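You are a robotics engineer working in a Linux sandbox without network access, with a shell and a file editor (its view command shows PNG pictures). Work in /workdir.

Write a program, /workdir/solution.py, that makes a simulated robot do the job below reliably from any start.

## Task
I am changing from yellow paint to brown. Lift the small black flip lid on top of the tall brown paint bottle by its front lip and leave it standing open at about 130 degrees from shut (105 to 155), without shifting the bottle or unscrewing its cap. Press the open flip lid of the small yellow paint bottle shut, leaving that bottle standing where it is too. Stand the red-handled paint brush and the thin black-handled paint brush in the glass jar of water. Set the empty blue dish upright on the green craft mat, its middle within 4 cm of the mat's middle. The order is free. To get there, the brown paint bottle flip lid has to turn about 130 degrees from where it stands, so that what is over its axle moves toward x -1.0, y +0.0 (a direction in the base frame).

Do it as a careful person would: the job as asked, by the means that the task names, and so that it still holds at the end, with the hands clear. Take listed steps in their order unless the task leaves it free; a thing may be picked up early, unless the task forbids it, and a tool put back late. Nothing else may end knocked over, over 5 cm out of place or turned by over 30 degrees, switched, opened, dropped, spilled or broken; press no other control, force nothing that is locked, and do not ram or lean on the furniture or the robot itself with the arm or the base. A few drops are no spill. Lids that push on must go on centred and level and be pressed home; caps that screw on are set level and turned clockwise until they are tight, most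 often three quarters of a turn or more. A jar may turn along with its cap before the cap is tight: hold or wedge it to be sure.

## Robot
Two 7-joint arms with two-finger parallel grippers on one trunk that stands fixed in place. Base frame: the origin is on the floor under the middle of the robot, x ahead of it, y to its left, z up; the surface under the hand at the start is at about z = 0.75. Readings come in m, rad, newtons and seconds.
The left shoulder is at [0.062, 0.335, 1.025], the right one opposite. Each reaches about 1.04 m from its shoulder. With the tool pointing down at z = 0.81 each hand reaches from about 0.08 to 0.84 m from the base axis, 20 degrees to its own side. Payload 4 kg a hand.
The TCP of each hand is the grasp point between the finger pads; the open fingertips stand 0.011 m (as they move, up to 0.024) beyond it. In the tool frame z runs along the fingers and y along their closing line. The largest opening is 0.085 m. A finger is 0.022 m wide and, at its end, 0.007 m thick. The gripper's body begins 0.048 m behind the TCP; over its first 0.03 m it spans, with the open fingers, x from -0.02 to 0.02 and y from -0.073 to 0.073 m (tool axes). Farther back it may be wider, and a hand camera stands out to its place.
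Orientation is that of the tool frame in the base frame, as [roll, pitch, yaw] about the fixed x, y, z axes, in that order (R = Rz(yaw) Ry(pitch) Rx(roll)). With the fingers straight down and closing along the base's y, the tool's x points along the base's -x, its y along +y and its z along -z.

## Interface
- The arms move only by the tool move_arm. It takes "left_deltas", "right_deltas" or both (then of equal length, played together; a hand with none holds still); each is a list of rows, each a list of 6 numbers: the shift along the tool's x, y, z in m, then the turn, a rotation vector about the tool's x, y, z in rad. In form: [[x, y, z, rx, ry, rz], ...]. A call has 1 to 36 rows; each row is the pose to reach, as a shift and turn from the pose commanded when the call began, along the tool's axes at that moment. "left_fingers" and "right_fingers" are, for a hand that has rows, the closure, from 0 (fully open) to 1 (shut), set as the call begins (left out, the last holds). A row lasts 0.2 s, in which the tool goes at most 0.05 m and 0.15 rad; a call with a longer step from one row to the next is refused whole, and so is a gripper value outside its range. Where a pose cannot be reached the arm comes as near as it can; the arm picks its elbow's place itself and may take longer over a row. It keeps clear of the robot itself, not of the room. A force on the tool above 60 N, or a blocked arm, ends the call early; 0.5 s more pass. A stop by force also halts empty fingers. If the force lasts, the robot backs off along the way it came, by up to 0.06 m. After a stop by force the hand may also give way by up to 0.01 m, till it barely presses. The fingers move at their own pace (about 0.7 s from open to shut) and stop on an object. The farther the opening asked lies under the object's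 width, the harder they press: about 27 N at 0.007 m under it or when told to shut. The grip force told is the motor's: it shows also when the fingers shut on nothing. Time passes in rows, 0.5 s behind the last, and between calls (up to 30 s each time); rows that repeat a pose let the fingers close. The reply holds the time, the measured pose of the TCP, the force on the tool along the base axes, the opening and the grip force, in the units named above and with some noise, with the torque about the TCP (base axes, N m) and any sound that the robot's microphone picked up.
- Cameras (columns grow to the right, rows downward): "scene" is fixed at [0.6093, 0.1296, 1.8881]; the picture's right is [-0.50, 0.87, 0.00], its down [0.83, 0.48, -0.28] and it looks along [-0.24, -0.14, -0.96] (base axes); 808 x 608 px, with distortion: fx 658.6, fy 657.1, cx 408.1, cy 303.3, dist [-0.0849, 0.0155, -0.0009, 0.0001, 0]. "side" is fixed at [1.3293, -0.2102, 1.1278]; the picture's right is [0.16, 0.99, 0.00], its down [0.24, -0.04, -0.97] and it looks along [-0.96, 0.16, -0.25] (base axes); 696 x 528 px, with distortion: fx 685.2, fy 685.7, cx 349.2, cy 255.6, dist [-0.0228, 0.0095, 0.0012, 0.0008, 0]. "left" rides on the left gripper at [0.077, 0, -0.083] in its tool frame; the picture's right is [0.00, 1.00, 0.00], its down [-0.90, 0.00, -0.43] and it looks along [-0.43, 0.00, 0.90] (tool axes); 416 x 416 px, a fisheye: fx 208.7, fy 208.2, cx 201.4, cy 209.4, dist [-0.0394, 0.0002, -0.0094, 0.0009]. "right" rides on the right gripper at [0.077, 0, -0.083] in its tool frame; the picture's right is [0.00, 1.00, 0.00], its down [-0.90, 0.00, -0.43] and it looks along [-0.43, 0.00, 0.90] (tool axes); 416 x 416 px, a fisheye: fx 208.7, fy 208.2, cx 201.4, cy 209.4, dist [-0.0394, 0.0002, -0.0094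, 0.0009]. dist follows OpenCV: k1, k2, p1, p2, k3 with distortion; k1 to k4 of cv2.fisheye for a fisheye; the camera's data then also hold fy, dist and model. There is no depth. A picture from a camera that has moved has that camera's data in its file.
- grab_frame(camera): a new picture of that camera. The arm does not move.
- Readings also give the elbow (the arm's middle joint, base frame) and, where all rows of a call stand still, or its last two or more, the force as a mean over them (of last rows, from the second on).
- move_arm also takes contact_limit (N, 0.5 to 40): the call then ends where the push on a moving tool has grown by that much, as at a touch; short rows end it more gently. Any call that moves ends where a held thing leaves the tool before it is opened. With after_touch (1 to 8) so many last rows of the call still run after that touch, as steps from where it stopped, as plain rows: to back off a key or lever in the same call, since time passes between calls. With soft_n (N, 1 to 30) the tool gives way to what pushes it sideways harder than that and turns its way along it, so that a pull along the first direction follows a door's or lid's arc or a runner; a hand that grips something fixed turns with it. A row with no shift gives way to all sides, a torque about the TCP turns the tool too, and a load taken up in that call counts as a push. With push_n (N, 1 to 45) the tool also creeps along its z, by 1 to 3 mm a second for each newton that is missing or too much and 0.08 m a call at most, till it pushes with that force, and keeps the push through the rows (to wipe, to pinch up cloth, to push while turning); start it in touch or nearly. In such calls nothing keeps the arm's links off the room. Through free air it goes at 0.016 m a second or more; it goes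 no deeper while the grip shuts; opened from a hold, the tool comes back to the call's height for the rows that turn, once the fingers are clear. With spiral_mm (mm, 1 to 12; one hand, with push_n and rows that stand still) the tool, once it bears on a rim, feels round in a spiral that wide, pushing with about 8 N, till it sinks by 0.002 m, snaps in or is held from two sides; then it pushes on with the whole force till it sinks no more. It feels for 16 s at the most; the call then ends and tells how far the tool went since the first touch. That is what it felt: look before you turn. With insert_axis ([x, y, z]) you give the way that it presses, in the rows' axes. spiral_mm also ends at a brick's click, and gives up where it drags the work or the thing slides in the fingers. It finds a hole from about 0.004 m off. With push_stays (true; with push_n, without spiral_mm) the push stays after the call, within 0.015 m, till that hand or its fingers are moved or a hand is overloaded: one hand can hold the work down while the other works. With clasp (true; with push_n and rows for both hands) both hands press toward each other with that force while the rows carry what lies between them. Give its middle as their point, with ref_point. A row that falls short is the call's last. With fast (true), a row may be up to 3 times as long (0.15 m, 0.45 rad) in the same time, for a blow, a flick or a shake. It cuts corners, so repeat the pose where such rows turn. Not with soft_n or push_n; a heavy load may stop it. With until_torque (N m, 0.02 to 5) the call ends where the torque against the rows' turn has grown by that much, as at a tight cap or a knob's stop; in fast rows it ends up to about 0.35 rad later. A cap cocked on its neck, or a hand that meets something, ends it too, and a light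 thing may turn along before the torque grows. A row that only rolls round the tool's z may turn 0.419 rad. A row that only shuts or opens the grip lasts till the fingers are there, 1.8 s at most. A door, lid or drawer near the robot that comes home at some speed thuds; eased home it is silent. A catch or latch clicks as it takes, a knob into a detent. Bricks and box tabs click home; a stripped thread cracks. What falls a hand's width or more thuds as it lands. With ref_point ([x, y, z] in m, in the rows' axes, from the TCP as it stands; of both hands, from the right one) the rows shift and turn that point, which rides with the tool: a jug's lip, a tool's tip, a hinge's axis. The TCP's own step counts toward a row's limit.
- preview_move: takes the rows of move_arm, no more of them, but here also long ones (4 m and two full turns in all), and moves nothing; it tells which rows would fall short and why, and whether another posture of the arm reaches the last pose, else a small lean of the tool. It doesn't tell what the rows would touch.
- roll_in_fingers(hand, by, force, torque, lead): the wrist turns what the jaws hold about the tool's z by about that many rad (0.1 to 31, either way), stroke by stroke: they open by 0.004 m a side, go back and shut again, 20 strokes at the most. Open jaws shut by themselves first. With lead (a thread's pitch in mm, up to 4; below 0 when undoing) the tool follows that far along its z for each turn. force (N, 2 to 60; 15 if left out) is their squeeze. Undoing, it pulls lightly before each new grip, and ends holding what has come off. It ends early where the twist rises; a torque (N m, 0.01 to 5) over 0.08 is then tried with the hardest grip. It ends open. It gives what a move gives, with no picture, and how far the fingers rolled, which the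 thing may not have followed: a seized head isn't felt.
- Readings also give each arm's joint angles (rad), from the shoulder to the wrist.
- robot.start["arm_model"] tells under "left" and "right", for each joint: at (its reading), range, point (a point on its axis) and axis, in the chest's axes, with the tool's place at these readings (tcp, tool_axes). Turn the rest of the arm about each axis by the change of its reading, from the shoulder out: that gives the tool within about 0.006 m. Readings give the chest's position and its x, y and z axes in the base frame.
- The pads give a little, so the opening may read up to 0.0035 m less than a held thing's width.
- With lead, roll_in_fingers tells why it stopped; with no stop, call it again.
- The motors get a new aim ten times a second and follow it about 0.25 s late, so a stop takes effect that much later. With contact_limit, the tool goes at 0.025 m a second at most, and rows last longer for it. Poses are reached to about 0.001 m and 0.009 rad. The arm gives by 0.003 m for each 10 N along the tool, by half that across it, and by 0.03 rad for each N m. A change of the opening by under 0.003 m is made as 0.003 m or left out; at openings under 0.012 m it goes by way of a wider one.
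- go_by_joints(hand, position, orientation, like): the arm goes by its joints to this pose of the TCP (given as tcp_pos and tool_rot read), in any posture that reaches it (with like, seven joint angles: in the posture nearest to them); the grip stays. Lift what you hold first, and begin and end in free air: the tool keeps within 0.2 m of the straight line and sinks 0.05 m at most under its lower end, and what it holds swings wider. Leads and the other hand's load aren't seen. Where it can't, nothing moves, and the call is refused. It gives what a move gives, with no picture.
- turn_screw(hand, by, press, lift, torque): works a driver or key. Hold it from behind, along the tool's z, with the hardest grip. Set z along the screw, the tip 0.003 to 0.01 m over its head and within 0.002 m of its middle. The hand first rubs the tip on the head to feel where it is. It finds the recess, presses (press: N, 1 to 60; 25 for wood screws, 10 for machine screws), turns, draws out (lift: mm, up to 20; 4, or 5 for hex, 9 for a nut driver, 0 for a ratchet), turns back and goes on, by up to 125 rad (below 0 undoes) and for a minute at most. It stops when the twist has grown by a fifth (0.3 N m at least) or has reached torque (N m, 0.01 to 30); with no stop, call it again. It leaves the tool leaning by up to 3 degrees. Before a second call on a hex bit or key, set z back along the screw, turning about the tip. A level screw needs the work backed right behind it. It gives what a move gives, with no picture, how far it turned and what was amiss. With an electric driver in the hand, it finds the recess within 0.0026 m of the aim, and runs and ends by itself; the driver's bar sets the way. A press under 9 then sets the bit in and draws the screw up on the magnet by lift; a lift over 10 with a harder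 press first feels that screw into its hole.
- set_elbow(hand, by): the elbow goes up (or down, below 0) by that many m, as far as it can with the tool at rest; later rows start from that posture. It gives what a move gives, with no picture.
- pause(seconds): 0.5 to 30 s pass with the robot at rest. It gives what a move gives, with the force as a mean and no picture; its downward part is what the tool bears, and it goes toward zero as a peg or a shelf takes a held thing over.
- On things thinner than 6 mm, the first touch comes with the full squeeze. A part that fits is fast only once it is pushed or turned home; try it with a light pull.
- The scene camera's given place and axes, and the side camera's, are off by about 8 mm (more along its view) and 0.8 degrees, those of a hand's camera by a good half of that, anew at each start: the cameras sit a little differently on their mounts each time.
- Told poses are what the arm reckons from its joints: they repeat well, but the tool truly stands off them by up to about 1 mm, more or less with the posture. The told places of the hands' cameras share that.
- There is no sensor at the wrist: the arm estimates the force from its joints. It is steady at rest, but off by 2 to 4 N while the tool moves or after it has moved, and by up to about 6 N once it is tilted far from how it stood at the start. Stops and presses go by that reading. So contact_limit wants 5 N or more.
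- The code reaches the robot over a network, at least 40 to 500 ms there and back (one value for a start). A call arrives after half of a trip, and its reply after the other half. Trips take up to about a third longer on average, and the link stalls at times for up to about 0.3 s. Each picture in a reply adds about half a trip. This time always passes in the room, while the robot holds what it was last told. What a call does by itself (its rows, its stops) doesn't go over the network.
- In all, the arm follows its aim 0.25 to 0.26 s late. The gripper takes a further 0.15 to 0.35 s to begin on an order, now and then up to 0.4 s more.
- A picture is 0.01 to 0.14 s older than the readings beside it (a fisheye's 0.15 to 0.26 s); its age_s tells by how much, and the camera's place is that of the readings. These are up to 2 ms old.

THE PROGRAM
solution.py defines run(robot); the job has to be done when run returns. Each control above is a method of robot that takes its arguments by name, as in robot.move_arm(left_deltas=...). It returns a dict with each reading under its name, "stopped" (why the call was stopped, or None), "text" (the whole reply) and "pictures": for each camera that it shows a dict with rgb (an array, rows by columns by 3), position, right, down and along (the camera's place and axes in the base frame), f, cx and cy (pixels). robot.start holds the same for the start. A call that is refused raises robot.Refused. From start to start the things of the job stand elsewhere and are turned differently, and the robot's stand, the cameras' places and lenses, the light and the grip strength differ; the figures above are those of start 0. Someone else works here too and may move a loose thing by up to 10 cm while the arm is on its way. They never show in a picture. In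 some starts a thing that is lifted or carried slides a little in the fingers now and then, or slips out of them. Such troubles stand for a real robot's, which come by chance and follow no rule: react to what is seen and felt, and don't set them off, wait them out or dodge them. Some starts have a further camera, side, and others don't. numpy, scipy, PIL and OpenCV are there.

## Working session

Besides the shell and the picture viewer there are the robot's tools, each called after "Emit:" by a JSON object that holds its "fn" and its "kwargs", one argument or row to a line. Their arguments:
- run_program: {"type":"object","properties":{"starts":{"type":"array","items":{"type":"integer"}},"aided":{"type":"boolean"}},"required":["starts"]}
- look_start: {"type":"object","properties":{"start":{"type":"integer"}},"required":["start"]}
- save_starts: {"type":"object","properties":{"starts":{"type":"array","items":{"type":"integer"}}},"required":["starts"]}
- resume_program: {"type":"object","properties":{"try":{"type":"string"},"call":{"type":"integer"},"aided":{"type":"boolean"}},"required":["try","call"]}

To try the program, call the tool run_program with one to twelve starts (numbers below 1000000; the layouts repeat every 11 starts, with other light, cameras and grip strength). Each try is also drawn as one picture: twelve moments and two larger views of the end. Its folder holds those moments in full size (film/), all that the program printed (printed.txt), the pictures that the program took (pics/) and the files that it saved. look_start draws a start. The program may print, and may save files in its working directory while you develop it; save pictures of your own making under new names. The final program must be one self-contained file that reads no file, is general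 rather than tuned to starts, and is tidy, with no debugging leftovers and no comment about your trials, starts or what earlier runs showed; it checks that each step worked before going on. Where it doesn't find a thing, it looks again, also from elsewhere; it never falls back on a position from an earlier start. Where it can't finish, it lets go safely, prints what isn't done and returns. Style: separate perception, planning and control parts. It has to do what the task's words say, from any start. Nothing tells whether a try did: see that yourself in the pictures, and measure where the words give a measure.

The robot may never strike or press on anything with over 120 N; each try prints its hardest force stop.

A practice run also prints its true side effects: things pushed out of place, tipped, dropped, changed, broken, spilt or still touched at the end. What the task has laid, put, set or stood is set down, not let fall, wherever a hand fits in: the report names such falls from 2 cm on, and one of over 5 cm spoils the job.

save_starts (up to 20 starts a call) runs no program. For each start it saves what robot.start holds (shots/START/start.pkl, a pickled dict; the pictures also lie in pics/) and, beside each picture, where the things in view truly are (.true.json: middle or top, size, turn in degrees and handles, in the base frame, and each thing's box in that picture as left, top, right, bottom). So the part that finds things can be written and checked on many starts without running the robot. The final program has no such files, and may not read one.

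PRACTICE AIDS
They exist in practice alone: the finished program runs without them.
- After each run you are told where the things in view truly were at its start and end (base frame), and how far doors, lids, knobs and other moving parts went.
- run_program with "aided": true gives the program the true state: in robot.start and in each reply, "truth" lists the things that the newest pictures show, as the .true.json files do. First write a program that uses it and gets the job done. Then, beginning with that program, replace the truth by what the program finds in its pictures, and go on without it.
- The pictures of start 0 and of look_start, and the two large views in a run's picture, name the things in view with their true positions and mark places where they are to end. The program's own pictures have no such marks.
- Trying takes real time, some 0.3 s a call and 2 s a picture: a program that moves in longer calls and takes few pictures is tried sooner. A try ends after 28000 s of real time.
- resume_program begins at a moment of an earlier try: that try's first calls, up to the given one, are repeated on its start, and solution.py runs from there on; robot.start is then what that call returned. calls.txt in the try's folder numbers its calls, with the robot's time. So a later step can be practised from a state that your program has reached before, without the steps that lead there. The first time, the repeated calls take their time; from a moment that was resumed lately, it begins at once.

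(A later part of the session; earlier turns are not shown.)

```bash
cd /workdir && tools/build.sh && cat src/a_geometry.py src/b_view.py
```

```text
1899 lines
"""Changing from yellow paint to brown at a craft table.

Opens the brown bottle's flip lid, shuts the yellow bottle's, sets the blue dish on the green mat
and stands the red and the black brush in the water jar.

Parts: geometry, perception (pictures to things), planning (things to poses), control (poses to
robot calls) and the job, which looks, acts and checks for each step. Lengths are in m.
"""
import itertools
import warnings
from contextlib import contextmanager
from dataclasses import dataclass, replace
from functools import partial

import cv2
import numpy as np
from scipy import ndimage
from scipy.optimize import least_squares, minimize
from scipy.spatial import cKDTree
from scipy.spatial.transform import Rotation

# ======================================================================================
# Geometry
# ======================================================================================

UP = np.array([0.0, 0.0, 1.0])
SIDE = {"left": 1, "right": -1}
OTHER = {"left": "right", "right": "left"}
FULL_OPENING = 0.085
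rad = np.radians


def norm(v):
    return np.linalg.norm(v, axis=-1)


def unit(v):
    v = np.asarray(v, float)
    return v / np.maximum(norm(v), 1e-12)[..., None]


def heading(angle):
    """The level unit vector at this angle from the base's x."""
    return np.stack([np.cos(angle), np.sin(angle), np.zeros_like(angle, float)], -1)


def bearing(v):
    return float(np.arctan2(v[1], v[0]))


def at_height(p, z):
    return np.array([p[0], p[1], z], float)


def apart(a, b):
    """Distance in plan."""
    return norm(np.asarray(a)[..., :2] - np.asarray(b)[..., :2])


def turn(vector):
    return cv2.Rodrigues(np.asarray(vector, float))[0]


def turn_vector(R):
    return Rotation.from_matrix(R).as_rotvec()


def angle_between(A, B):
    """How far two poses are turned from each other."""
    return norm(turn_vector(A[:3, :3].T @ B[:3, :3]))


def pose(position, R):
    T = np.eye(4)
    T[:3, :3], T[:3, 3] = R, position
    return T


def frame(z, x):
    """The rotation with this z axis and its x axis as near to x as can be."""
    z = unit(z)
    x = unit(np.asarray(x, float) - z * np.dot(x, z))
    return np.column_stack([x, np.cross(z, x), z])


def tool(azimuth, tilt=0.0, roll=0.0):
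    """Fingers down, leaning toward the azimuth by tilt; unrolled, the camera is on the other side."""
    ahead = heading(azimuth)
    z = ahead * np.sin(tilt) - UP * np.cos(tilt)
    return frame(z, -ahead * np.cos(tilt) - UP * np.sin(tilt)) @ turn([0, 0, roll])


def carry(T, points):
    return np.asarray(points) @ T[:3, :3].T + T[:3, 3]


def shifted(T, by):
    return pose(T[:3, 3] + by, T[:3, :3])


def backed(T, by):
    return shifted(T, -by * T[:3, 2])


def putting(local, point, R):
    """The pose with rotation R that puts a point of the tool frame on a point of the base frame."""
    return pose(point - R @ np.asarray(local, float), R)


def through(poses, step, swing):
    """Evenly spaced poses along the way through these poses, the first left out."""
    out = []
    for A, B in zip(poses, poses[1:]):
        shift, spin = B[:3, 3] - A[:3, 3], turn_vector(A[:3, :3].T @ B[:3, :3])
        count = max(1, int(np.ceil(max(norm(shift) / step, norm(spin) / swing))))
        out += [pose(A[:3, 3] + shift * k, A[:3, :3] @ turn(spin * k)) for k in np.arange(1, count + 1) / count]
    return out


def circle(centre, radius, count=24):
    return np.asarray(centre) + radius * heading(np.arange(count) * 2 * np.pi / count)


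def fingertip(opening):
    """How far the fingertips stand beyond the TCP."""
    return 0.011 + 0.057 * (np.sqrt(1 - ((opening / 2 - 0.006) / 0.057) ** 2) - 0.768)



# ======================================================================================
# Perception
# ======================================================================================

CAMERA = pose([0.077, 0.0, -0.083], frame([-0.4304, 0.0, 0.9026], [0.0, 1.0, 0.0]))
WORKSPACE = (0.55, 0.0), (0.42, 0.68)
TABLE_COLOUR = np.array([140.0, 112.0, 92.0])
LUMA = np.array([0.3, 0.55, 0.15], np.float32)


class Lens:
    """How a hand's camera truly sits on its mount."""

    def __init__(self):
        self.mount = np.eye(4)


class View:
    """A picture from a hand's fisheye camera."""

    def __init__(self, picture, lens, tcp):
        self.raw = np.ascontiguousarray(picture["rgb"], np.uint8)
        self.tool = pose(tcp, frame(picture["along"], picture["right"]) @ CAMERA[:3, :3].T)
        self.focal = np.array([picture["f"], picture.get("fy", picture["f"])])
        self.middle = np.array([picture["cx"], picture["cy"]]) + 0.5
        self.bend = np.array(picture["dist"][:4], float)
        self.lens = lens
        self.nudge = np.eye(4)
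        self.gain = np.ones(3, np.float32)

    @property
    def pose(self):
        return self.tool @ CAMERA @ self.lens.mount @ self.nudge

    @property
    def eye(self):
        return self.pose[:3, 3]

    def local(self, points):
        return (np.asarray(points) - self.eye) @ self.pose[:3, :3]

    def project(self, points):
        local = self.local(points)
        off = np.hypot(local[..., 0], local[..., 1])
        angle = np.arctan2(off, local[..., 2])
        square, k = angle * angle, self.bend
        bent = angle * (1 + square * (k[0] + square * (k[1] + square * (k[2] + square * k[3]))))
        return local[..., :2] * (bent / np.maximum(off, 1e-9))[..., None] * self.focal + self.middle

    def shows(self, pixels):
        """Whether pixels lie in the image circle and above the gripper."""
        across, down = np.moveaxis(pixels - self.middle, -1, 0) / self.focal[0]
        inside = (pixels.min(-1) > 2) & (pixels[..., 0] < self.raw.shape[1] - 3)
        return inside & (np.hypot(across, down) < 0.98) & (down < 0.11)

    def colours(self, pixels):
        count = pixels.size // 2
        block = np.resize(pixels.astype(np.float32), (count // 256 + 1, 256, 2))
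        colours = cv2.remap(self.raw, block, None, cv2.INTER_LINEAR).reshape(-1, 3)[:count]
        return colours.reshape(*pixels.shape[:-1], 3) * self.gain

    def sample(self, points):
        """Colours where the points appear, and whether each of them does."""
        pixels = self.project(points)
        return self.colours(pixels), self.shows(pixels)


class Plan:
    """A level grid; rows run along y and columns along x."""

    def __init__(self, centre, reach, cell):
        self.cell = cell
        half = np.ceil(np.broadcast_to(reach, 2) / cell)
        self.corner = np.asarray(centre)[:2] - half * cell
        self.shape = tuple((2 * half[::-1] + 1).astype(int))

    def point(self, row, column, z):
        row, column, z = np.broadcast_arrays(row, column, z)
        return np.stack([self.corner[0] + column * self.cell, self.corner[1] + row * self.cell, z], -1)

    def points(self, z):
        return self.point(*np.indices(self.shape), z)

    def read(self, image, points, outside=0):
        column, row = np.moveaxis((np.asarray(points)[..., :2] - self.corner) / self.cell, -1, 0)
        return ndimage.map_coordinates(image.astype(np.float32), [row, column], order=1, cval=outside)


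def disc(centre, radius, cell):
    points = Plan(centre, radius, cell).points(centre[2]).reshape(-1, 3)
    return points[apart(points, centre) < radius]


def blur(image, sigma):
    return cv2.GaussianBlur(np.asarray(image, np.float32), (0, 0), sigma)


def ramp(value, zero, one):
    return np.clip((value - zero) / (one - zero), 0, 1)


def shrink(mask, cells):
    return cv2.distanceTransform(mask.astype(np.uint8), cv2.DIST_L2, 3) > cells


def fused(views, points, within=0.33):
    """The median colour that the nearer views give each point, and how many of them show it."""
    stack = np.full((len(views), *points.shape), np.inf, np.float32)
    for view, layer in zip(views, stack):
        near = apart(points, view.eye) < within
        if near.any():
            colours, seen = view.sample(points[near])
            layer[near] = np.where(seen[:, None], colours, np.inf)
    stack.sort(0)
    count = np.isfinite(stack[..., :1]).sum(0, keepdims=True)
    middle = sum(np.take_along_axis(stack, np.maximum(i, 0), 0)[0] for i in ((count - 1) // 2, count // 2)) / 2
    return np.where(count[0] > 0, middle, TABLE_COLOUR).astype(np.float32), count[0, ..., 0]


def matched_rays(views, table):
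    """Spots that two views share, as columns: view, other view, the ray in the one's axes, in the other's."""
    plan = Plan(*WORKSPACE, 0.0015)
    floor, patterns, masks = plan.points(table), [], []
    for view in views:
        colours, seen = view.sample(floor)
        grey = np.log(colours @ LUMA + 10)
        patterns.append((128 + 127 * np.tanh(4 * (blur(grey, 0.8) - blur(grey, 5)))).astype(np.uint8))
        masks.append(shrink(seen & (apart(floor, view.eye) < 0.33), 9))
    matches = []
    for a, b in itertools.combinations(range(len(views)), 2):
        shared = (masks[a] & masks[b]).astype(np.uint8)
        here = cv2.goodFeaturesToTrack(patterns[a], 150, 0.02, 8, mask=shared, blockSize=7)
        if here is None:
            continue
        there = cv2.calcOpticalFlowPyrLK(patterns[a], patterns[b], here, None, winSize=(15, 15), maxLevel=2)[0]
        for p, q in zip(here[:, 0].tolist(), there[:, 0].tolist()):
            if not (0 < q[0] < plan.shape[1] - 1 and 0 < q[1] < plan.shape[0] - 1):
                continue
            ends = ((a, p), (b, q))
            patches = [cv2.getRectSubPix(patterns[i], (15, 15), spot) for i, spot in ends]
            if cv2.matchTemplate(*patches, cv2.TM_CCOEFF_NORMED)[0, 0] > 0.85:
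                rays = [unit(views[i].local(plan.point(spot[1], spot[0], table))) for i, spot in ends]
                matches.append((a, b, *rays))
    return [np.array(column) for column in zip(*matches)]


def fingertip_rays(views):
    """The rays, in the camera's axes, to the inner edges of the open fingertips, which stay dark in all views."""
    x, y = np.meshgrid(np.arange(-0.004, 0.003, 0.0005), np.arange(0.026, 0.058, 0.0001), indexing="ij")
    first, rays = views[0], []
    light = np.sort([view.raw @ LUMA for view in views], 0)[len(views) // 2:].mean(0)
    for side in (1, -1):
        points = carry(first.tool, np.stack([x, side * y, np.full_like(x, fingertip(FULL_OPENING))], -1))
        profile = cv2.remap(light, first.project(points).astype(np.float32), None, cv2.INTER_CUBIC).mean(0)
        edge = np.argmin(ndimage.gaussian_filter1d(profile, 8, order=1))
        rays.append(first.local(carry(first.tool, [0, side * y[0, edge], fingertip(FULL_OPENING)])))
    return np.array(rays)


def calibrate(views, table):
    """Sets the lenses so that the views agree with each other; returns the table's height."""
    lenses = list(dict.fromkeys(view.lens for view in views))
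    spread = np.r_[np.tile([0.006] * 3 + [0.01] * 3, len(lenses)), np.tile([0.0005] * 3 + [0.001] * 3, len(views))]

    def crossings(values, a, b, rays_a, rays_b):
        changes = [pose(v[:3], turn(v[3:])) for v in (values * spread).reshape(-1, 6)]
        for lens, change in zip(lenses, changes):
            lens.mount = change
        for view, change in zip(views, changes[len(lenses):]):
            view.nudge = change
        poses = np.array([view.pose for view in views])
        one, other = (np.einsum("nij,nj->ni", poses[i, :3, :3], rays) for i, rays in ((a, rays_a), (b, rays_b)))
        base, normal = poses[b, :3, 3] - poses[a, :3, 3], np.cross(one, other)
        sine = norm(normal) + 1e-6
        depth = (np.cross(base, other) * normal).sum(1) / sine ** 2
        return (base * normal).sum(1) / sine, poses[a, 2, 3] + one[:, 2] * depth, sine

    def finger_miss(view, rays):
        camera = CAMERA @ view.lens.mount
        rays = rays @ camera[:3, :3].T
        ends = camera[:3, 3] + rays * (fingertip(FULL_OPENING) - camera[2, 3]) / rays[:, 2:]
        return ends[:, 1].mean()

    def misfit(values, matches, fingers, scale):
        miss = crossings(values, *matches)[0] / scale
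        off_centre = np.array([finger_miss(*finger) for finger in fingers]) / 0.001
        return np.r_[0.5 * np.sign(miss) * np.sqrt(np.log1p(miss ** 2)), 6 * np.arctan(off_centre), values]

    values = np.zeros(len(spread))
    for scale in (0.001, 0.0003):
        matches = matched_rays(views, table)
        if not matches:
            return table
        fingers = [(own[0], fingertip_rays(own)) for own in ([v for v in views if v.lens is lens] for lens in lenses)]
        values = least_squares(misfit, values, args=(matches, fingers, scale), max_nfev=12).x
        miss, heights, sine = crossings(values, *matches)
        heights = heights[(sine > 0.25) & (np.abs(miss) < 2 * scale) & (np.abs(heights - table) < 0.03)]
        if len(heights) > 50:
            table = float(np.percentile(heights, 6))
    return table


def foreign(colours, tint=0.09, shade=0.5):
    """How far colours are from the table's, in light or shade; below 1 passes for table."""
    ratio = np.log((colours + 8) / (TABLE_COLOUR + 8)).astype(np.float32)
    light = ratio.mean(-1)
    return np.maximum(norm(ratio - light[..., None]) / tint, np.maximum(light / 0.25, -light / shade))


def commonest(values):
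    """The densest spot among rows of log colours."""
    peak = np.median(values, 0)
    for width in (0.3, 0.2, 0.12, 0.12):
        peak = np.average(values, 0, np.exp(-(norm(values - peak) / width) ** 2) + 1e-12)
    return peak


class Mosaic:
    """The table from above, fused from the survey's views, with the table at its usual colour."""

    def __init__(self, views, table):
        self.table = table
        self.plan = Plan(WORKSPACE[0], np.add(WORKSPACE[1], 0.1), 0.002)
        self.floor = self.plan.points(table + 0.002)
        middle = Plan(WORKSPACE[0], (0.25, 0.35), 0.005).points(table)
        for lens in dict.fromkeys(view.lens for view in views):
            own = [view for view in views if view.lens is lens]
            colours, count = fused(own, middle, 0.4)
            gain = TABLE_COLOUR / np.exp(commonest(np.log(colours[count > 1] + 1)))
            for view in own:
                view.gain = (view.gain * gain).astype(np.float32)
        for _ in range(2):
            self.colours, self.count = fused(views, self.floor, 0.4)
            for view in views:
                self.match(view)

    def match(self, view):
        """Sets a view's gain so that it agrees with the mosaic."""
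        floor = self.floor[::2, ::2]
        colours, seen = view.sample(floor)
        seen &= (self.count[::2, ::2] > 2) & (apart(floor, view.eye) < 2 * (view.eye[2] - self.table))
        if seen.sum() > 200:
            ratio = np.log((self.colours[::2, ::2][seen] + 1) / (colours[seen] + 1))
            view.gain = (view.gain * np.exp(commonest(ratio))).astype(np.float32)


def standing_heights(views, mosaic):
    """The height of whatever stands on the table, on the tall side, by carving with the views' outlines."""
    flat, size = np.log(mosaic.colours + 20), mosaic.plan.shape
    unlike, layers = np.zeros((len(views), *size), np.float32), np.zeros((len(views), *size, 2), np.float32)
    near = np.zeros(unlike.shape, bool)
    for i, view in enumerate(views):
        colours, shown = view.sample(mosaic.floor)
        distance = apart(mosaic.floor, view.eye)
        unlike[i] = np.minimum(norm(blur(np.log(colours + 20) - flat, 0.8)) / 0.3, 1)
        near[i], seen = shown & (distance < 0.4), shown & (distance < 0.55)
        layers[i] = np.dstack([ramp(foreign(colours), 0.6, 1.0) * seen, seen])
    discord = blur(unlike.sum(0, where=near) / np.maximum(near.sum(0), 1), 2)
    raised = ramp(discord, 0.42, 0.54) * (foreign(mosaic.colours) > 1)
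    for layer, difference in zip(layers, unlike):
        layer[..., 0] *= np.maximum(ramp(difference, 0.5, 0.9), raised)
    plan, levels, shares = Plan(*WORKSPACE, 0.004), np.arange(0.006, 0.18, 0.006), []
    for level in levels:
        points, total = plan.points(mosaic.table + level), 0
        for view, layer in zip(views, layers):
            height = view.eye[2] - mosaic.table
            behind = view.eye[:2] + (points[..., :2] - view.eye[:2]) * (height - 0.002) / (height - level)
            cells = ((behind - mosaic.plan.corner) / mosaic.plan.cell).astype(np.float32)
            total = total + cv2.remap(layer, cells, None, cv2.INTER_LINEAR)
        shares.append(total[..., 0] / np.maximum(total[..., 1], 3))
    support = np.cumsum(np.array(shares) - 0.75, 0)
    heights = np.where(support.max(0) > 0.3, levels[support.argmax(0)], 0)
    return plan, ndimage.median_filter(heights, 3)
```

```bash
cd /workdir && cat src/b_wfind.py src/b_xbrush.py
```

```text
def log_ratio(colours, a, b):
    return np.log((colours[..., a] + 8) / (colours[..., b] + 8))


def blackness(colours):
    warmth = log_ratio(colours, 0, 2)
    return ramp(colours @ LUMA + 90 * np.clip(warmth, 0, 1), 125, 75) * ramp(np.abs(warmth), 0.75, 0.35)


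def yellowness(colours):
    return ramp(log_ratio(colours, 0, 2), 0.55, 0.8) * ramp(colours @ LUMA, 80, 120)


def pinkness(colours):
    return ramp(log_ratio(colours, 0, 1) - log_ratio(colours, 1, 2), 0.04, 0.12) * ramp(colours @ LUMA, 90, 125)


def blueness(colours):
    return ramp(log_ratio(colours, 2, 0), -0.15, 0.25) * ramp(log_ratio(colours, 2, 1), -0.08, 0.05)


def deep_blueness(colours):
    return blueness(colours) * ramp(log_ratio(colours, 2, 1), 0.11, 0.18)


def greenness(colours):
    over_blue = log_ratio(colours, 1, 2)
    return ramp(log_ratio(colours, 1, 0), 0.25, 0.45) * ramp(over_blue, -0.02, 0.05) * ramp(over_blue, 0.35, 0.25)


def lightness(colours):
    return np.log(colours @ LUMA + 10)


def darkness(colours):
    return -lightness(colours)


def redness(colours):
    return log_ratio(colours, 0, 1)


def lack_of_red(colours):
    return -np.log(colours[..., 0] + 10) - redness(colours)


def agreed(views, points, likeness):
    """The mean likeness that the nearer views give each point."""
    total = count = 0
    for view in views:
        colours, seen = view.sample(points)
        seen &= apart(points, view.eye) < 1.3 * (view.eye[2] - points[..., 2])
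        total, count = total + likeness(colours) * seen, count + seen
    return total / np.maximum(count, min(3, len(views)))


def ring_mean(image, plan, inner, outer):
    """For each cell, the image's mean between two distances from it."""
    reach = int(outer / plan.cell) + 2
    distance = np.hypot(*np.mgrid[-reach:reach + 1, -reach:reach + 1])
    kernel = np.clip(np.minimum(distance - inner / plan.cell, outer / plan.cell - distance) + 0.5, 0, 1)
    return cv2.filter2D(image.astype(np.float32), -1, kernel / kernel.sum(), borderType=cv2.BORDER_CONSTANT)


def peak(score, plan, z):
    row, column = np.unravel_index(score.argmax(), score.shape)
    return plan.point(row, column, z), float(score[row, column])


def climb(score, steps):
    """The changes, about as large as these steps, that make the score highest."""
    simplex = np.vstack([np.zeros(len(steps)), np.eye(len(steps))])
    options = dict(initial_simplex=simplex, xatol=0.03, fatol=np.inf, maxfev=100 * len(steps))
    return minimize(lambda x: -score(x * steps), simplex[0], method="Nelder-Mead", options=options).x * steps


class Outlines:
    """Scores the outline of convex solids against a colour in several views."""

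    SIZE = 256

    def __init__(self, views, centre, reach, likeness):
        self.crops = []
        for view in views:
            middle = view.project(centre)
            if view.shows(middle):
                scale = 2 * reach / norm(centre - view.eye) * view.focal[0] / self.SIZE
                corner = middle - scale * self.SIZE / 2
                pixels = corner + scale * np.indices((self.SIZE,) * 2)[::-1].transpose(1, 2, 0)
                vote = ((2 * likeness(view.colours(pixels)) - 1) * view.shows(pixels)).astype(np.float32)
                self.crops.append((view, corner, scale, vote))

    def measure(self, solids):
        """For each view, the votes inside the outline and its area."""
        out = []
        for view, corner, scale, vote in self.crops:
            mask = np.zeros(vote.shape, np.uint8)
            for solid in solids:
                hull = cv2.convexHull(np.round((view.project(solid) - corner) / scale * 16).astype(np.int32))
                cv2.fillConvexPoly(mask, hull, 1, cv2.LINE_8, 4)
            area = cv2.countNonZero(mask)
            out.append((cv2.mean(vote, mask)[0] * area, max(area, 1)))
        return np.reshape(out, (-1, 2))

    def score(self, solids):
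        return self.measure(solids)[:, 0].sum()

    def shares(self, solids):
        votes, areas = self.measure(solids).T
        return (votes / areas + 1) / 2


@dataclass(frozen=True)
class Dish:
    """The dish; its opening leans from the vertical by tilt, toward the bearing lean."""
    foot: np.ndarray
    tilt: float = 0.0
    lean: float = 0.0
    radius, FOOT_RADIUS, HEIGHT = 0.036, 0.028, 0.029

    def shifted(self, by):
        return replace(self, foot=self.foot + by)

    def ring(self, height, radius, count=24):
        standing = pose(self.foot, turn([0, 0, self.lean]) @ turn([0, self.tilt, 0]))
        return carry(standing, circle(UP * height, radius, count))

    def solids(self):
        return [np.vstack([self.ring(0, self.FOOT_RADIUS), self.ring(self.HEIGHT, self.radius)])]

    def placed(self, point):
        """The dish moved so that its middle is over the point and its lowest part level with it."""
        corners = self.solids()[0]
        return self.shifted(point - at_height(corners.mean(0), corners[:, 2].min()))

    def shows_in(self, view):
        """Whether there is blue all round inside its rim."""
        return blueness(view.sample(self.ring(0.025, self.radius - 0.007))[0]).mean() > 0.75


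def find_dish(views, table, centre, reach):
    """The dish upright or, if that fits plainly better, tipped or overturned."""
    plan = Plan(centre, reach, 0.002)
    points = plan.points(table + 0.8 * Dish.HEIGHT)
    inside = ring_mean(agreed(views, points, deep_blueness), plan, -1, 0.03)
    spot, score = peak(inside - ring_mean(agreed(views, points, blueness), plan, 0.042, 0.05), plan, table)
    if score < 0.4:
        return None
    outlines = Outlines([view for view in views if apart(view.eye, spot) < 0.3], spot + UP * 0.02, 0.06, blueness)

    def fit(dish):
        return outlines.score(dish.solids())

    def fitted(tilt, lean, freedom):
        def changed(d):
            d = np.r_[d, 0, 0, 0]
            tipped = Dish(spot, np.arccos(np.cos(tilt + d[2])), lean + d[3] + np.pi * (np.sin(tilt + d[2]) < 0))
            return tipped.placed(spot + [d[0], d[1], abs(d[4])])

        return changed(climb(lambda d: fit(changed(d)), np.array([0.003, 0.003, 0.2, 0.3, 0.002])[:freedom]))

    upright = fitted(0, 0, 2)
    if not outlines.crops or outlines.shares(upright.solids()).mean() > 0.99:
        return upright
    tipped = [fitted(tilt, lean, 5) for tilt in rad([50, 125]) for lean in rad(np.arange(0, 360, 90))]
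    other = max([fitted(np.pi, 0, 2)] + tipped, key=fit)
    return other if other.tilt > rad(15) and fit(other) > 1.04 * fit(upright) else upright


@dataclass(frozen=True)
class Jar:
    foot: np.ndarray
    radius, RIM, HEIGHT, FLOOR = 0.035, 0.030, 0.095, 0.007

    @property
    def mouth(self):
        return self.foot + UP * self.HEIGHT

    def solids(self):
        return [np.vstack([circle(self.foot, self.radius), circle(self.mouth, self.radius)])]


def find_jar(views, table, centre, reach):
    """The glass shows by its rim: a thin dark ring that the views agree on at the jar's height."""
    plan, total, count = Plan(centre, reach, 0.0015), 0, 0
    points = plan.points(table + Jar.HEIGHT - 0.001)
    cells = np.indices(plan.shape, np.float32)[::-1].transpose(1, 2, 0)
    for view in views:
        colours, seen = view.sample(points)
        shade, arcs = blur(darkness(colours), 0.6), 0
        for way in circle(np.zeros(3), 1 / plan.cell, 28)[:, :2].astype(np.float32):
            inner, rim, outer = (cv2.remap(shade, cells + way * (Jar.RIM + off), None, cv2.INTER_LINEAR)
                                 for off in (-0.004, 0, 0.004))
            arcs = arcs + np.maximum(np.tanh((rim - np.maximum(inner, outer)) / 0.06), -0.5) / 28
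        slant = apart(points, view.eye) / (view.eye[2] - points[..., 2])
        weight = shrink(seen, Jar.RIM / plan.cell) * ramp(slant, 1.2, 0.5)
        total, count = total + np.maximum(arcs, 0) * weight, count + weight
    score = total / np.maximum(count, 0.6 * min(len(views), 3))
    spot, best = peak(score, plan, table)
    return Jar(spot) if best > 0.3 else None


@dataclass(frozen=True)
class Mat:
    foot: np.ndarray
    SIZE, HEIGHT = (0.216, 0.166), 0.002

    def solids(self):
        return []


def find_mat(views, table, centre, reach):
    """Fits the mat's rectangle to the green, so that a covered part doesn't move its middle."""
    plan = Plan(centre, reach, 0.003)
    green = greenness(fused(views, plan.points(table + 0.002), 0.4)[0]).astype(np.float32)
    offsets, best = Plan((0, 0), 0.15, plan.cell).points(0.0), (None, 0.0)
    for angle in rad(np.arange(0, 180, 3)):
        inside = (np.abs(offsets @ turn([0, 0, angle]))[..., :2] < np.divide(Mat.SIZE, 2)).all(-1)
        score = cv2.filter2D(green, -1, inside / inside.sum(), borderType=cv2.BORDER_CONSTANT)
        best = max(best, peak(score, plan, table), key=lambda found: found[1])
    return Mat(best[0]) if best[1] > 0.4 else None


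@dataclass(frozen=True)
class Bottle:
    """A paint bottle; front is the bearing of its shut lid's lip, and swing how far the lid stands open."""
    radius: float
    shoulder: float
    cap_radius: float
    cap_top: float
    hinge: float
    colour: object
    foot: np.ndarray = None
    front: float = 0.0
    swing: float = 0.0
    LID, LIP, WIDEST = 0.005, 0.0022, rad(165)

    @property
    def pivot(self):
        return self.foot + UP * self.cap_top - heading(self.front) * self.hinge

    def on_lid(self, points, swing):
        """Points given from the pivot of the shut lid (ahead, left, up), once it has swung open so far."""
        return carry(pose(self.pivot, turn([0, 0, self.front]) @ turn([0, -swing, 0])), points)

    def top(self):
        cap = [circle(self.foot + UP * (self.cap_top - drop), self.cap_radius) for drop in (0, 0.014)]
        lid = [circle([self.hinge, 0, rise], self.cap_radius) for rise in (0, self.LID)]
        lip = itertools.product((self.hinge, self.hinge + self.cap_radius + self.LIP), (-0.005, 0.005), (0.002, 0.004))
        strap = itertools.product((self.hinge - self.cap_radius - 0.0007, self.hinge), (-0.004, 0.004), (0, 0.003))
        return [np.vstack(cap)] + [self.on_lid(part, self.swing) for part in (np.vstack(lid), list(lip), list(strap))]

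    def solids(self):
        return [np.vstack([circle(self.foot + UP * z, self.radius) for z in (0, self.shoulder)])] + self.top()


BROWN = Bottle(radius=0.026, shoulder=0.126, cap_radius=0.0132, cap_top=0.146, hinge=0.0143, colour=pinkness)
YELLOW = Bottle(radius=0.017, shoulder=0.072, cap_radius=0.012, cap_top=0.092, hinge=0.0123, colour=yellowness)


def find_bottle(kind, views, table, centre, reach):
    """A black cap at the bottle's height, over a shoulder of its colour."""
    plan = Plan(centre, reach, 0.002)
    black = agreed(views, plan.points(table + kind.cap_top), blackness)
    cap = ring_mean(black, plan, -1, 0.8 * kind.cap_radius) - ring_mean(black, plan, 0.022, 0.03)
    body = agreed(views, plan.points(table + kind.shoulder), kind.colour)
    body = ring_mean(body, plan, kind.cap_radius, kind.radius)
    spot, score = peak(cap * ramp(body, 0, 0.3), plan, table)
    return replace(kind, foot=spot) if score > 0.3 else None


def fit_lid(bottle, views, fronts):
    """The bottle with its place, its lid's bearing (near one of fronts) and its swing fitted to close views."""
    table, outlines = bottle.foot[2], Outlines(views, bottle.foot + UP * bottle.cap_top, 0.045, blackness)
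    plain = outlines.shares(bottle.top()[:1]) > 0.6
    outlines.crops = list(itertools.compress(outlines.crops, plain))
    if len(outlines.crops) < 2:
        return None

    def changed(start, d):
        foot = at_height(start.foot + d[:3], np.clip(start.foot[2] + d[2], table - 0.0015, table + 0.0015))
        return replace(start, foot=foot, front=start.front + d[3], swing=min(abs(start.swing + d[4]), Bottle.WIDEST))

    def refined(start):
        steps = np.array([0.001, 0.001, 0.001, 0.15, 0.15])
        return changed(start, climb(lambda d: outlines.score(changed(start, d).top()), steps))

    def best(options):
        return max(options, key=lambda option: outlines.score(option.top()))

    swings = rad(np.arange(0, 180, 15))
    for _ in range(2):
        bottle = refined(best(replace(bottle, front=front, swing=swing) for front in fronts for swing in swings))
    if len(fronts) > 1:
        about = replace(bottle, front=bottle.front + np.pi, foot=bottle.foot + heading(bottle.front) * 0.0005)
        bottle = best([bottle, refined(about)])
    return bottle


@dataclass(frozen=True)
class Brush:
    """A paint brush, or an array of guesses at one.

    axis runs from the bristles' tip to the handle's end; colour is the measure by which the handle stands out.
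    """
    length: float
    head: float
    thick: float
    thin: float
    colour: object
    tip: np.ndarray = None
    axis: np.ndarray = None
    LYING = 0.004

    @property
    def foot(self):
        return self.at(self.length / 2)

    def at(self, along):
        return self.tip + np.asarray(along)[..., None] * self.axis

    def girth(self, along):
        """The radius at this distance from the tip."""
        return np.interp(along, [self.head + 0.02, self.length], [self.thick / 2, self.thin / 2])

    def moved(self, T):
        return replace(self, tip=carry(T, self.tip), axis=T[:3, :3] @ self.axis)

    def shifted(self, by):
        return replace(self, tip=self.tip + by)

    def solids(self):
        section = circle(np.zeros(3), 1, 4) @ frame(self.axis, [0.3, 0.5, 0.8]).T
        return [np.vstack([self.at(end) + self.girth(end) * section for end in (0, self.length)])]


RED = Brush(length=0.19, head=0.05, thick=0.010, thin=0.005, colour=redness)
BLACK = Brush(length=0.18, head=0.05, thick=0.0075, thin=0.0035, colour=lack_of_red)


def ridge(middle, one_side, other_side):
    return np.tanh((middle - np.maximum(one_side, other_side)) / 0.2)


def brush_marks(brush, view, along):
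    """How much each place stands out from both its sides as it should (past the ends, not), and whether it shows."""
    spine = brush.at(along)
    aside = unit(np.cross(brush.axis, spine - view.eye))
    wide = brush.girth(along) + np.where(along < 0.02, 0.007, 0.003)
    colours, seen = view.sample(spine + np.multiply.outer([0, -0.35, 0.35, -1, 1], aside * wide[:, None]))
    value = np.where(along < brush.head, lightness(colours), brush.colour(colours))
    marks = ridge(value[:3].mean(0), value[3], value[4])
    return np.where((along > 0) & (along < brush.length), marks, -np.maximum(marks, 0)), seen.all(0)


def brush_score(brush, views, start, end, step=0.002, share=1.0):
    """How well the views show this stretch of the brush, up to 1; this share of the stretch has to be in sight."""
    along, scores = np.arange(start + step / 2, end, step), []
    for view in views:
        marks, seen = brush_marks(brush, view, along)
        scores.append(np.mean(marks * seen, -1) / np.maximum(np.mean(seen, -1), share))
    return np.mean(scores, 0)


def spot_brushes(kind, views, plan, z):
    """The few best thin level bars of the handle's colour that run on into a light head."""
    colours, count = fused(views, plan.points(z))
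    shown = shrink(count >= min(len(views), 2), 6)
    layers = blur(np.dstack([kind.colour(colours), lightness(colours), ramp(colours @ LUMA, 200, 160), shown]), 0.7)
    side = int(np.hypot(*plan.shape))
    handle, head = int((kind.length - kind.head) / plan.cell), int(kind.head / plan.cell)
    flank, found = round((kind.thick / 2 + 0.003) / plan.cell), []
    for angle in rad(np.arange(0, 180, 2)):
        R = turn([0, 0, angle])[:2, :2]
        warp = np.column_stack([R, np.array(plan.shape[::-1]) / 2 - R @ [side / 2, side / 2]])
        turned = cv2.warpAffine(layers, warp, (side, side), flags=cv2.INTER_LINEAR | cv2.WARP_INVERSE_MAP)
        sides = np.roll(turned, flank, 0), np.roll(turned, -flank, 0)
        marks = ridge(turned, *sides) * np.minimum(*sides)[..., 3:]
        marks[..., 0] *= 0.5 + 0.5 * np.maximum(*sides)[..., 2]
        bars = [cv2.blur(marks[..., i], (size, 1)) for i, size in enumerate((handle, head))]
        for way in (1, -1):
            score = np.roll(bars[0], -way * ((handle + head) // 2), 1) * (0.25 + np.maximum(bars[1], 0))
            row, column = np.unravel_index(score.argmax(), score.shape)
            x, y = warp @ [column - way * head / 2, row, 1]
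            found.append((score[row, column], replace(kind, tip=plan.point(y, x, z), axis=way * heading(angle))))
    best = []
    for score, brush in sorted(found, key=lambda option: -option[0]):
        is_new = all(apart(brush.tip, other.tip) > 0.025 or brush.axis @ other.axis < 0.95 for other in best)
        if score > 0.15 and is_new:
            best.append(brush)
    return best[:3]


def find_brush(kind, views, table, centre, reach):
    """A brush that lies on the table or, if that fits plainly better, on something low."""
    plan, best, most = Plan(centre, np.add(reach, kind.length / 4), 0.0015), None, 0.65
    for rise in (Brush.LYING, 0.015, 0.03):
        for guess in spot_brushes(kind, views, plan, table + rise):
            near = [view for view in views if apart(view.eye, guess.foot) < 0.2]
            flat = replace(guess, tip=at_height(guess.tip, table + Brush.LYING))
            for start, level, doubt in ((flat, True, 0), (guess, False, 0.07)) if near else ():
                brush = fit_brush(start, near, level)
                head, handle = (brush_score(brush, near, *ends) for ends in ((0, kind.head), (kind.head, kind.length)))
                score = np.sqrt(max(head, 0) * max(handle, 0)) - doubt
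                if score > most and brush.at([0, kind.length])[:, 2].min() > table - 0.003:
                    best, most = brush, score
        if most > 0.75:
            break
    return best


def fit_brush(brush, views, level=True):
    """A lying brush fitted closely to the views; if level, the heights of its ends stay."""
    aside = unit(np.cross(UP, brush.axis))

    def changed(d):
        rises = (0, 0) if level else d[3:]
        tip = brush.tip + aside * d[0] + brush.axis * d[2] + UP * rises[0]
        end = brush.at(brush.length + d[2]) + aside * d[1] + UP * rises[1]
        return replace(brush, tip=tip, axis=unit(end - tip))

    steps = np.array([0.0015, 0.0015, 0.003] + [0.003, 0.003] * (not level))
    return changed(climb(lambda d: brush_score(changed(d), views, -0.012, brush.length + 0.012), steps))


def find_standing(kind, views, jar):
    """A brush that stands on the jar's floor and comes out of its mouth."""
    floor, inside = jar.foot + UP * Jar.FLOOR, Jar.RIM - 0.003
    guesses = np.array(list(itertools.product(disc(floor, inside, 0.007), disc(jar.mouth, inside, 0.0025))))

    def fit(brush, step=0.002):
        return brush_score(brush, views, kind.head + 0.02, kind.length, step)

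    def through_mouth(tip, crossing):
        return replace(kind, tip=tip, axis=unit(crossing - tip))

    def refined(tip, crossing):
        def changed(d):
            off = tip + [*d[:2], 0] - floor
            return through_mouth(floor + unit(off) * min(norm(off), Jar.RIM), crossing + [*d[2:], 0])

        return changed(climb(lambda d: fit(changed(d)), np.array([0.003, 0.003, 0.001, 0.001])))

    scores = fit(through_mouth(guesses[:, :1], guesses[:, 1:]), 0.008)
    best = max((refined(*guess) for guess in guesses[np.argsort(-scores)[:3]]), key=fit)
    return best if fit(best) > 0.55 else None


def markings(held, view, along):
    """How the colour changes from place to place along a brush that is given in the tool's frame."""
    strip = held.at(along) + np.multiply.outer([-0.0012, 0, 0.0012], [0, 1, 0])[:, None, None]
    colours = view.sample(carry(view.tool, strip))[0].mean(0) + 30
    tones = np.stack([lightness(colours), 2 * redness(colours), 2 * log_ratio(colours, 1, 2)], -1)
    return np.tanh(10 * ndimage.gaussian_filter1d(tones, 1.5, axis=-2, order=1))


def sits_as_taken(held, taken, view):
    """Whether a held brush looks as in the view from when it was taken, and no more so had it swung or slid."""
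    along, pinch = np.arange(0, held.length + 0.002, 0.0002), -held.tip[0] / held.axis[0]
    rows, first = np.unique(taken.project(carry(taken.tool, held.at(along)))[:, 1].round(), return_index=True)
    down = (rows - taken.middle[1]) / taken.focal[1]
    along = along[first[(down > -0.94) & (down < 0.64)]]
    swings, slides = np.array(list(itertools.product(rad(np.arange(-20, 41)), np.arange(-0.01, 0.03, 0.001)))).T
    axes = np.outer(np.cos(swings), held.axis) - np.outer(np.sin(swings), UP)
    guesses = replace(held, tip=(held.at(pinch) - axes * (pinch + slides)[:, None])[:, None], axis=axes[:, None])
    clear = np.abs(along - pinch) > 0.014
    then, now = markings(held, taken, along)[:, clear], markings(guesses, view, along)[:, clear]
    likeness = 2 * (then * now).sum((1, 2)) / (then ** 2 + now ** 2).sum((1, 2))
    harmless = (np.abs(swings) < rad(4.5)) & (slides < 0.012)
    return likeness[harmless].max() > max(0.42, likeness.max() - 0.1)


def finger_room(brush, views, along):
    """For each place along a lying brush, the bare width left and right of it over a finger's breadth."""
    run, off = np.arange(-0.02, brush.length + 0.02, 0.001), np.arange(0.0015, 0.025, 0.0005)
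    aside, rooms = unit(np.cross(UP, brush.axis)), []
    bleeding = np.interp(off, [0.003, 0.009], [1.0, 0.25])
    for side in (1, -1):
        points = brush.at(run)[:, None] + side * aside * (brush.girth(run)[:, None] + off)[..., None]
        taken = blur(foreign(fused(views, points)[0], tint=bleeding, shade=1.3), 1) > 1
        taken[:, :3] &= taken[:, 3:4]
        taken[:, -1] = True
        room = ndimage.median_filter(off[taken.argmax(1)], 3)
        rooms.append(np.interp(along, run, ndimage.minimum_filter1d(room, 25)))
    return np.array(rooms)


BRUSHES = {"red brush": RED, "black brush": BLACK}
FINDERS = {
    "yellow bottle": partial(find_bottle, YELLOW), "brown bottle": partial(find_bottle, BROWN),
    "dish": find_dish, "mat": find_mat, "jar": find_jar,
    **{name: partial(find_brush, kind) for name, kind in BRUSHES.items()},
}


class Scene:
    """What is known of the table: the job's things by name, and everything else as clutter."""

    def __init__(self, views, table):
        self.table = calibrate(views, table)
        self.mosaic = Mosaic(views, self.table)
        self.things = {name: finder(views, self.table, *WORKSPACE) for name, finder in FINDERS.items()}
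        plan, heights = standing_heights(views, self.mosaic)
        floor = plan.points(self.table)
        for thing in self.things.values():
            if hasattr(thing, "radius"):
                heights[apart(floor, thing.foot) < thing.radius + 0.008] = 0
        self.clutter = np.vstack([floor[heights > level] + UP * level for level in np.arange(0.004, 0.18, 0.006)])
        bare = (blur(foreign(self.mosaic.colours), 1) < 0.9) & (self.mosaic.count > 2)
        self.elbow_room = cv2.distanceTransform(bare.astype(np.uint8), cv2.DIST_L2, 5) * self.mosaic.plan.cell

    def surfaces(self, without):
        """Points on everything that stands on the table but the one thing."""
        solids = [solid for name, thing in self.things.items() if thing and name != without for solid in thing.solids()]
        return np.vstack([self.clutter] + [np.linspace(*np.split(solid, 2), 40).reshape(-1, 3) for solid in solids])

    def bare_round(self, points):
        """How far the bare table reaches round these points."""
        return self.mosaic.plan.read(self.elbow_room, points)
```

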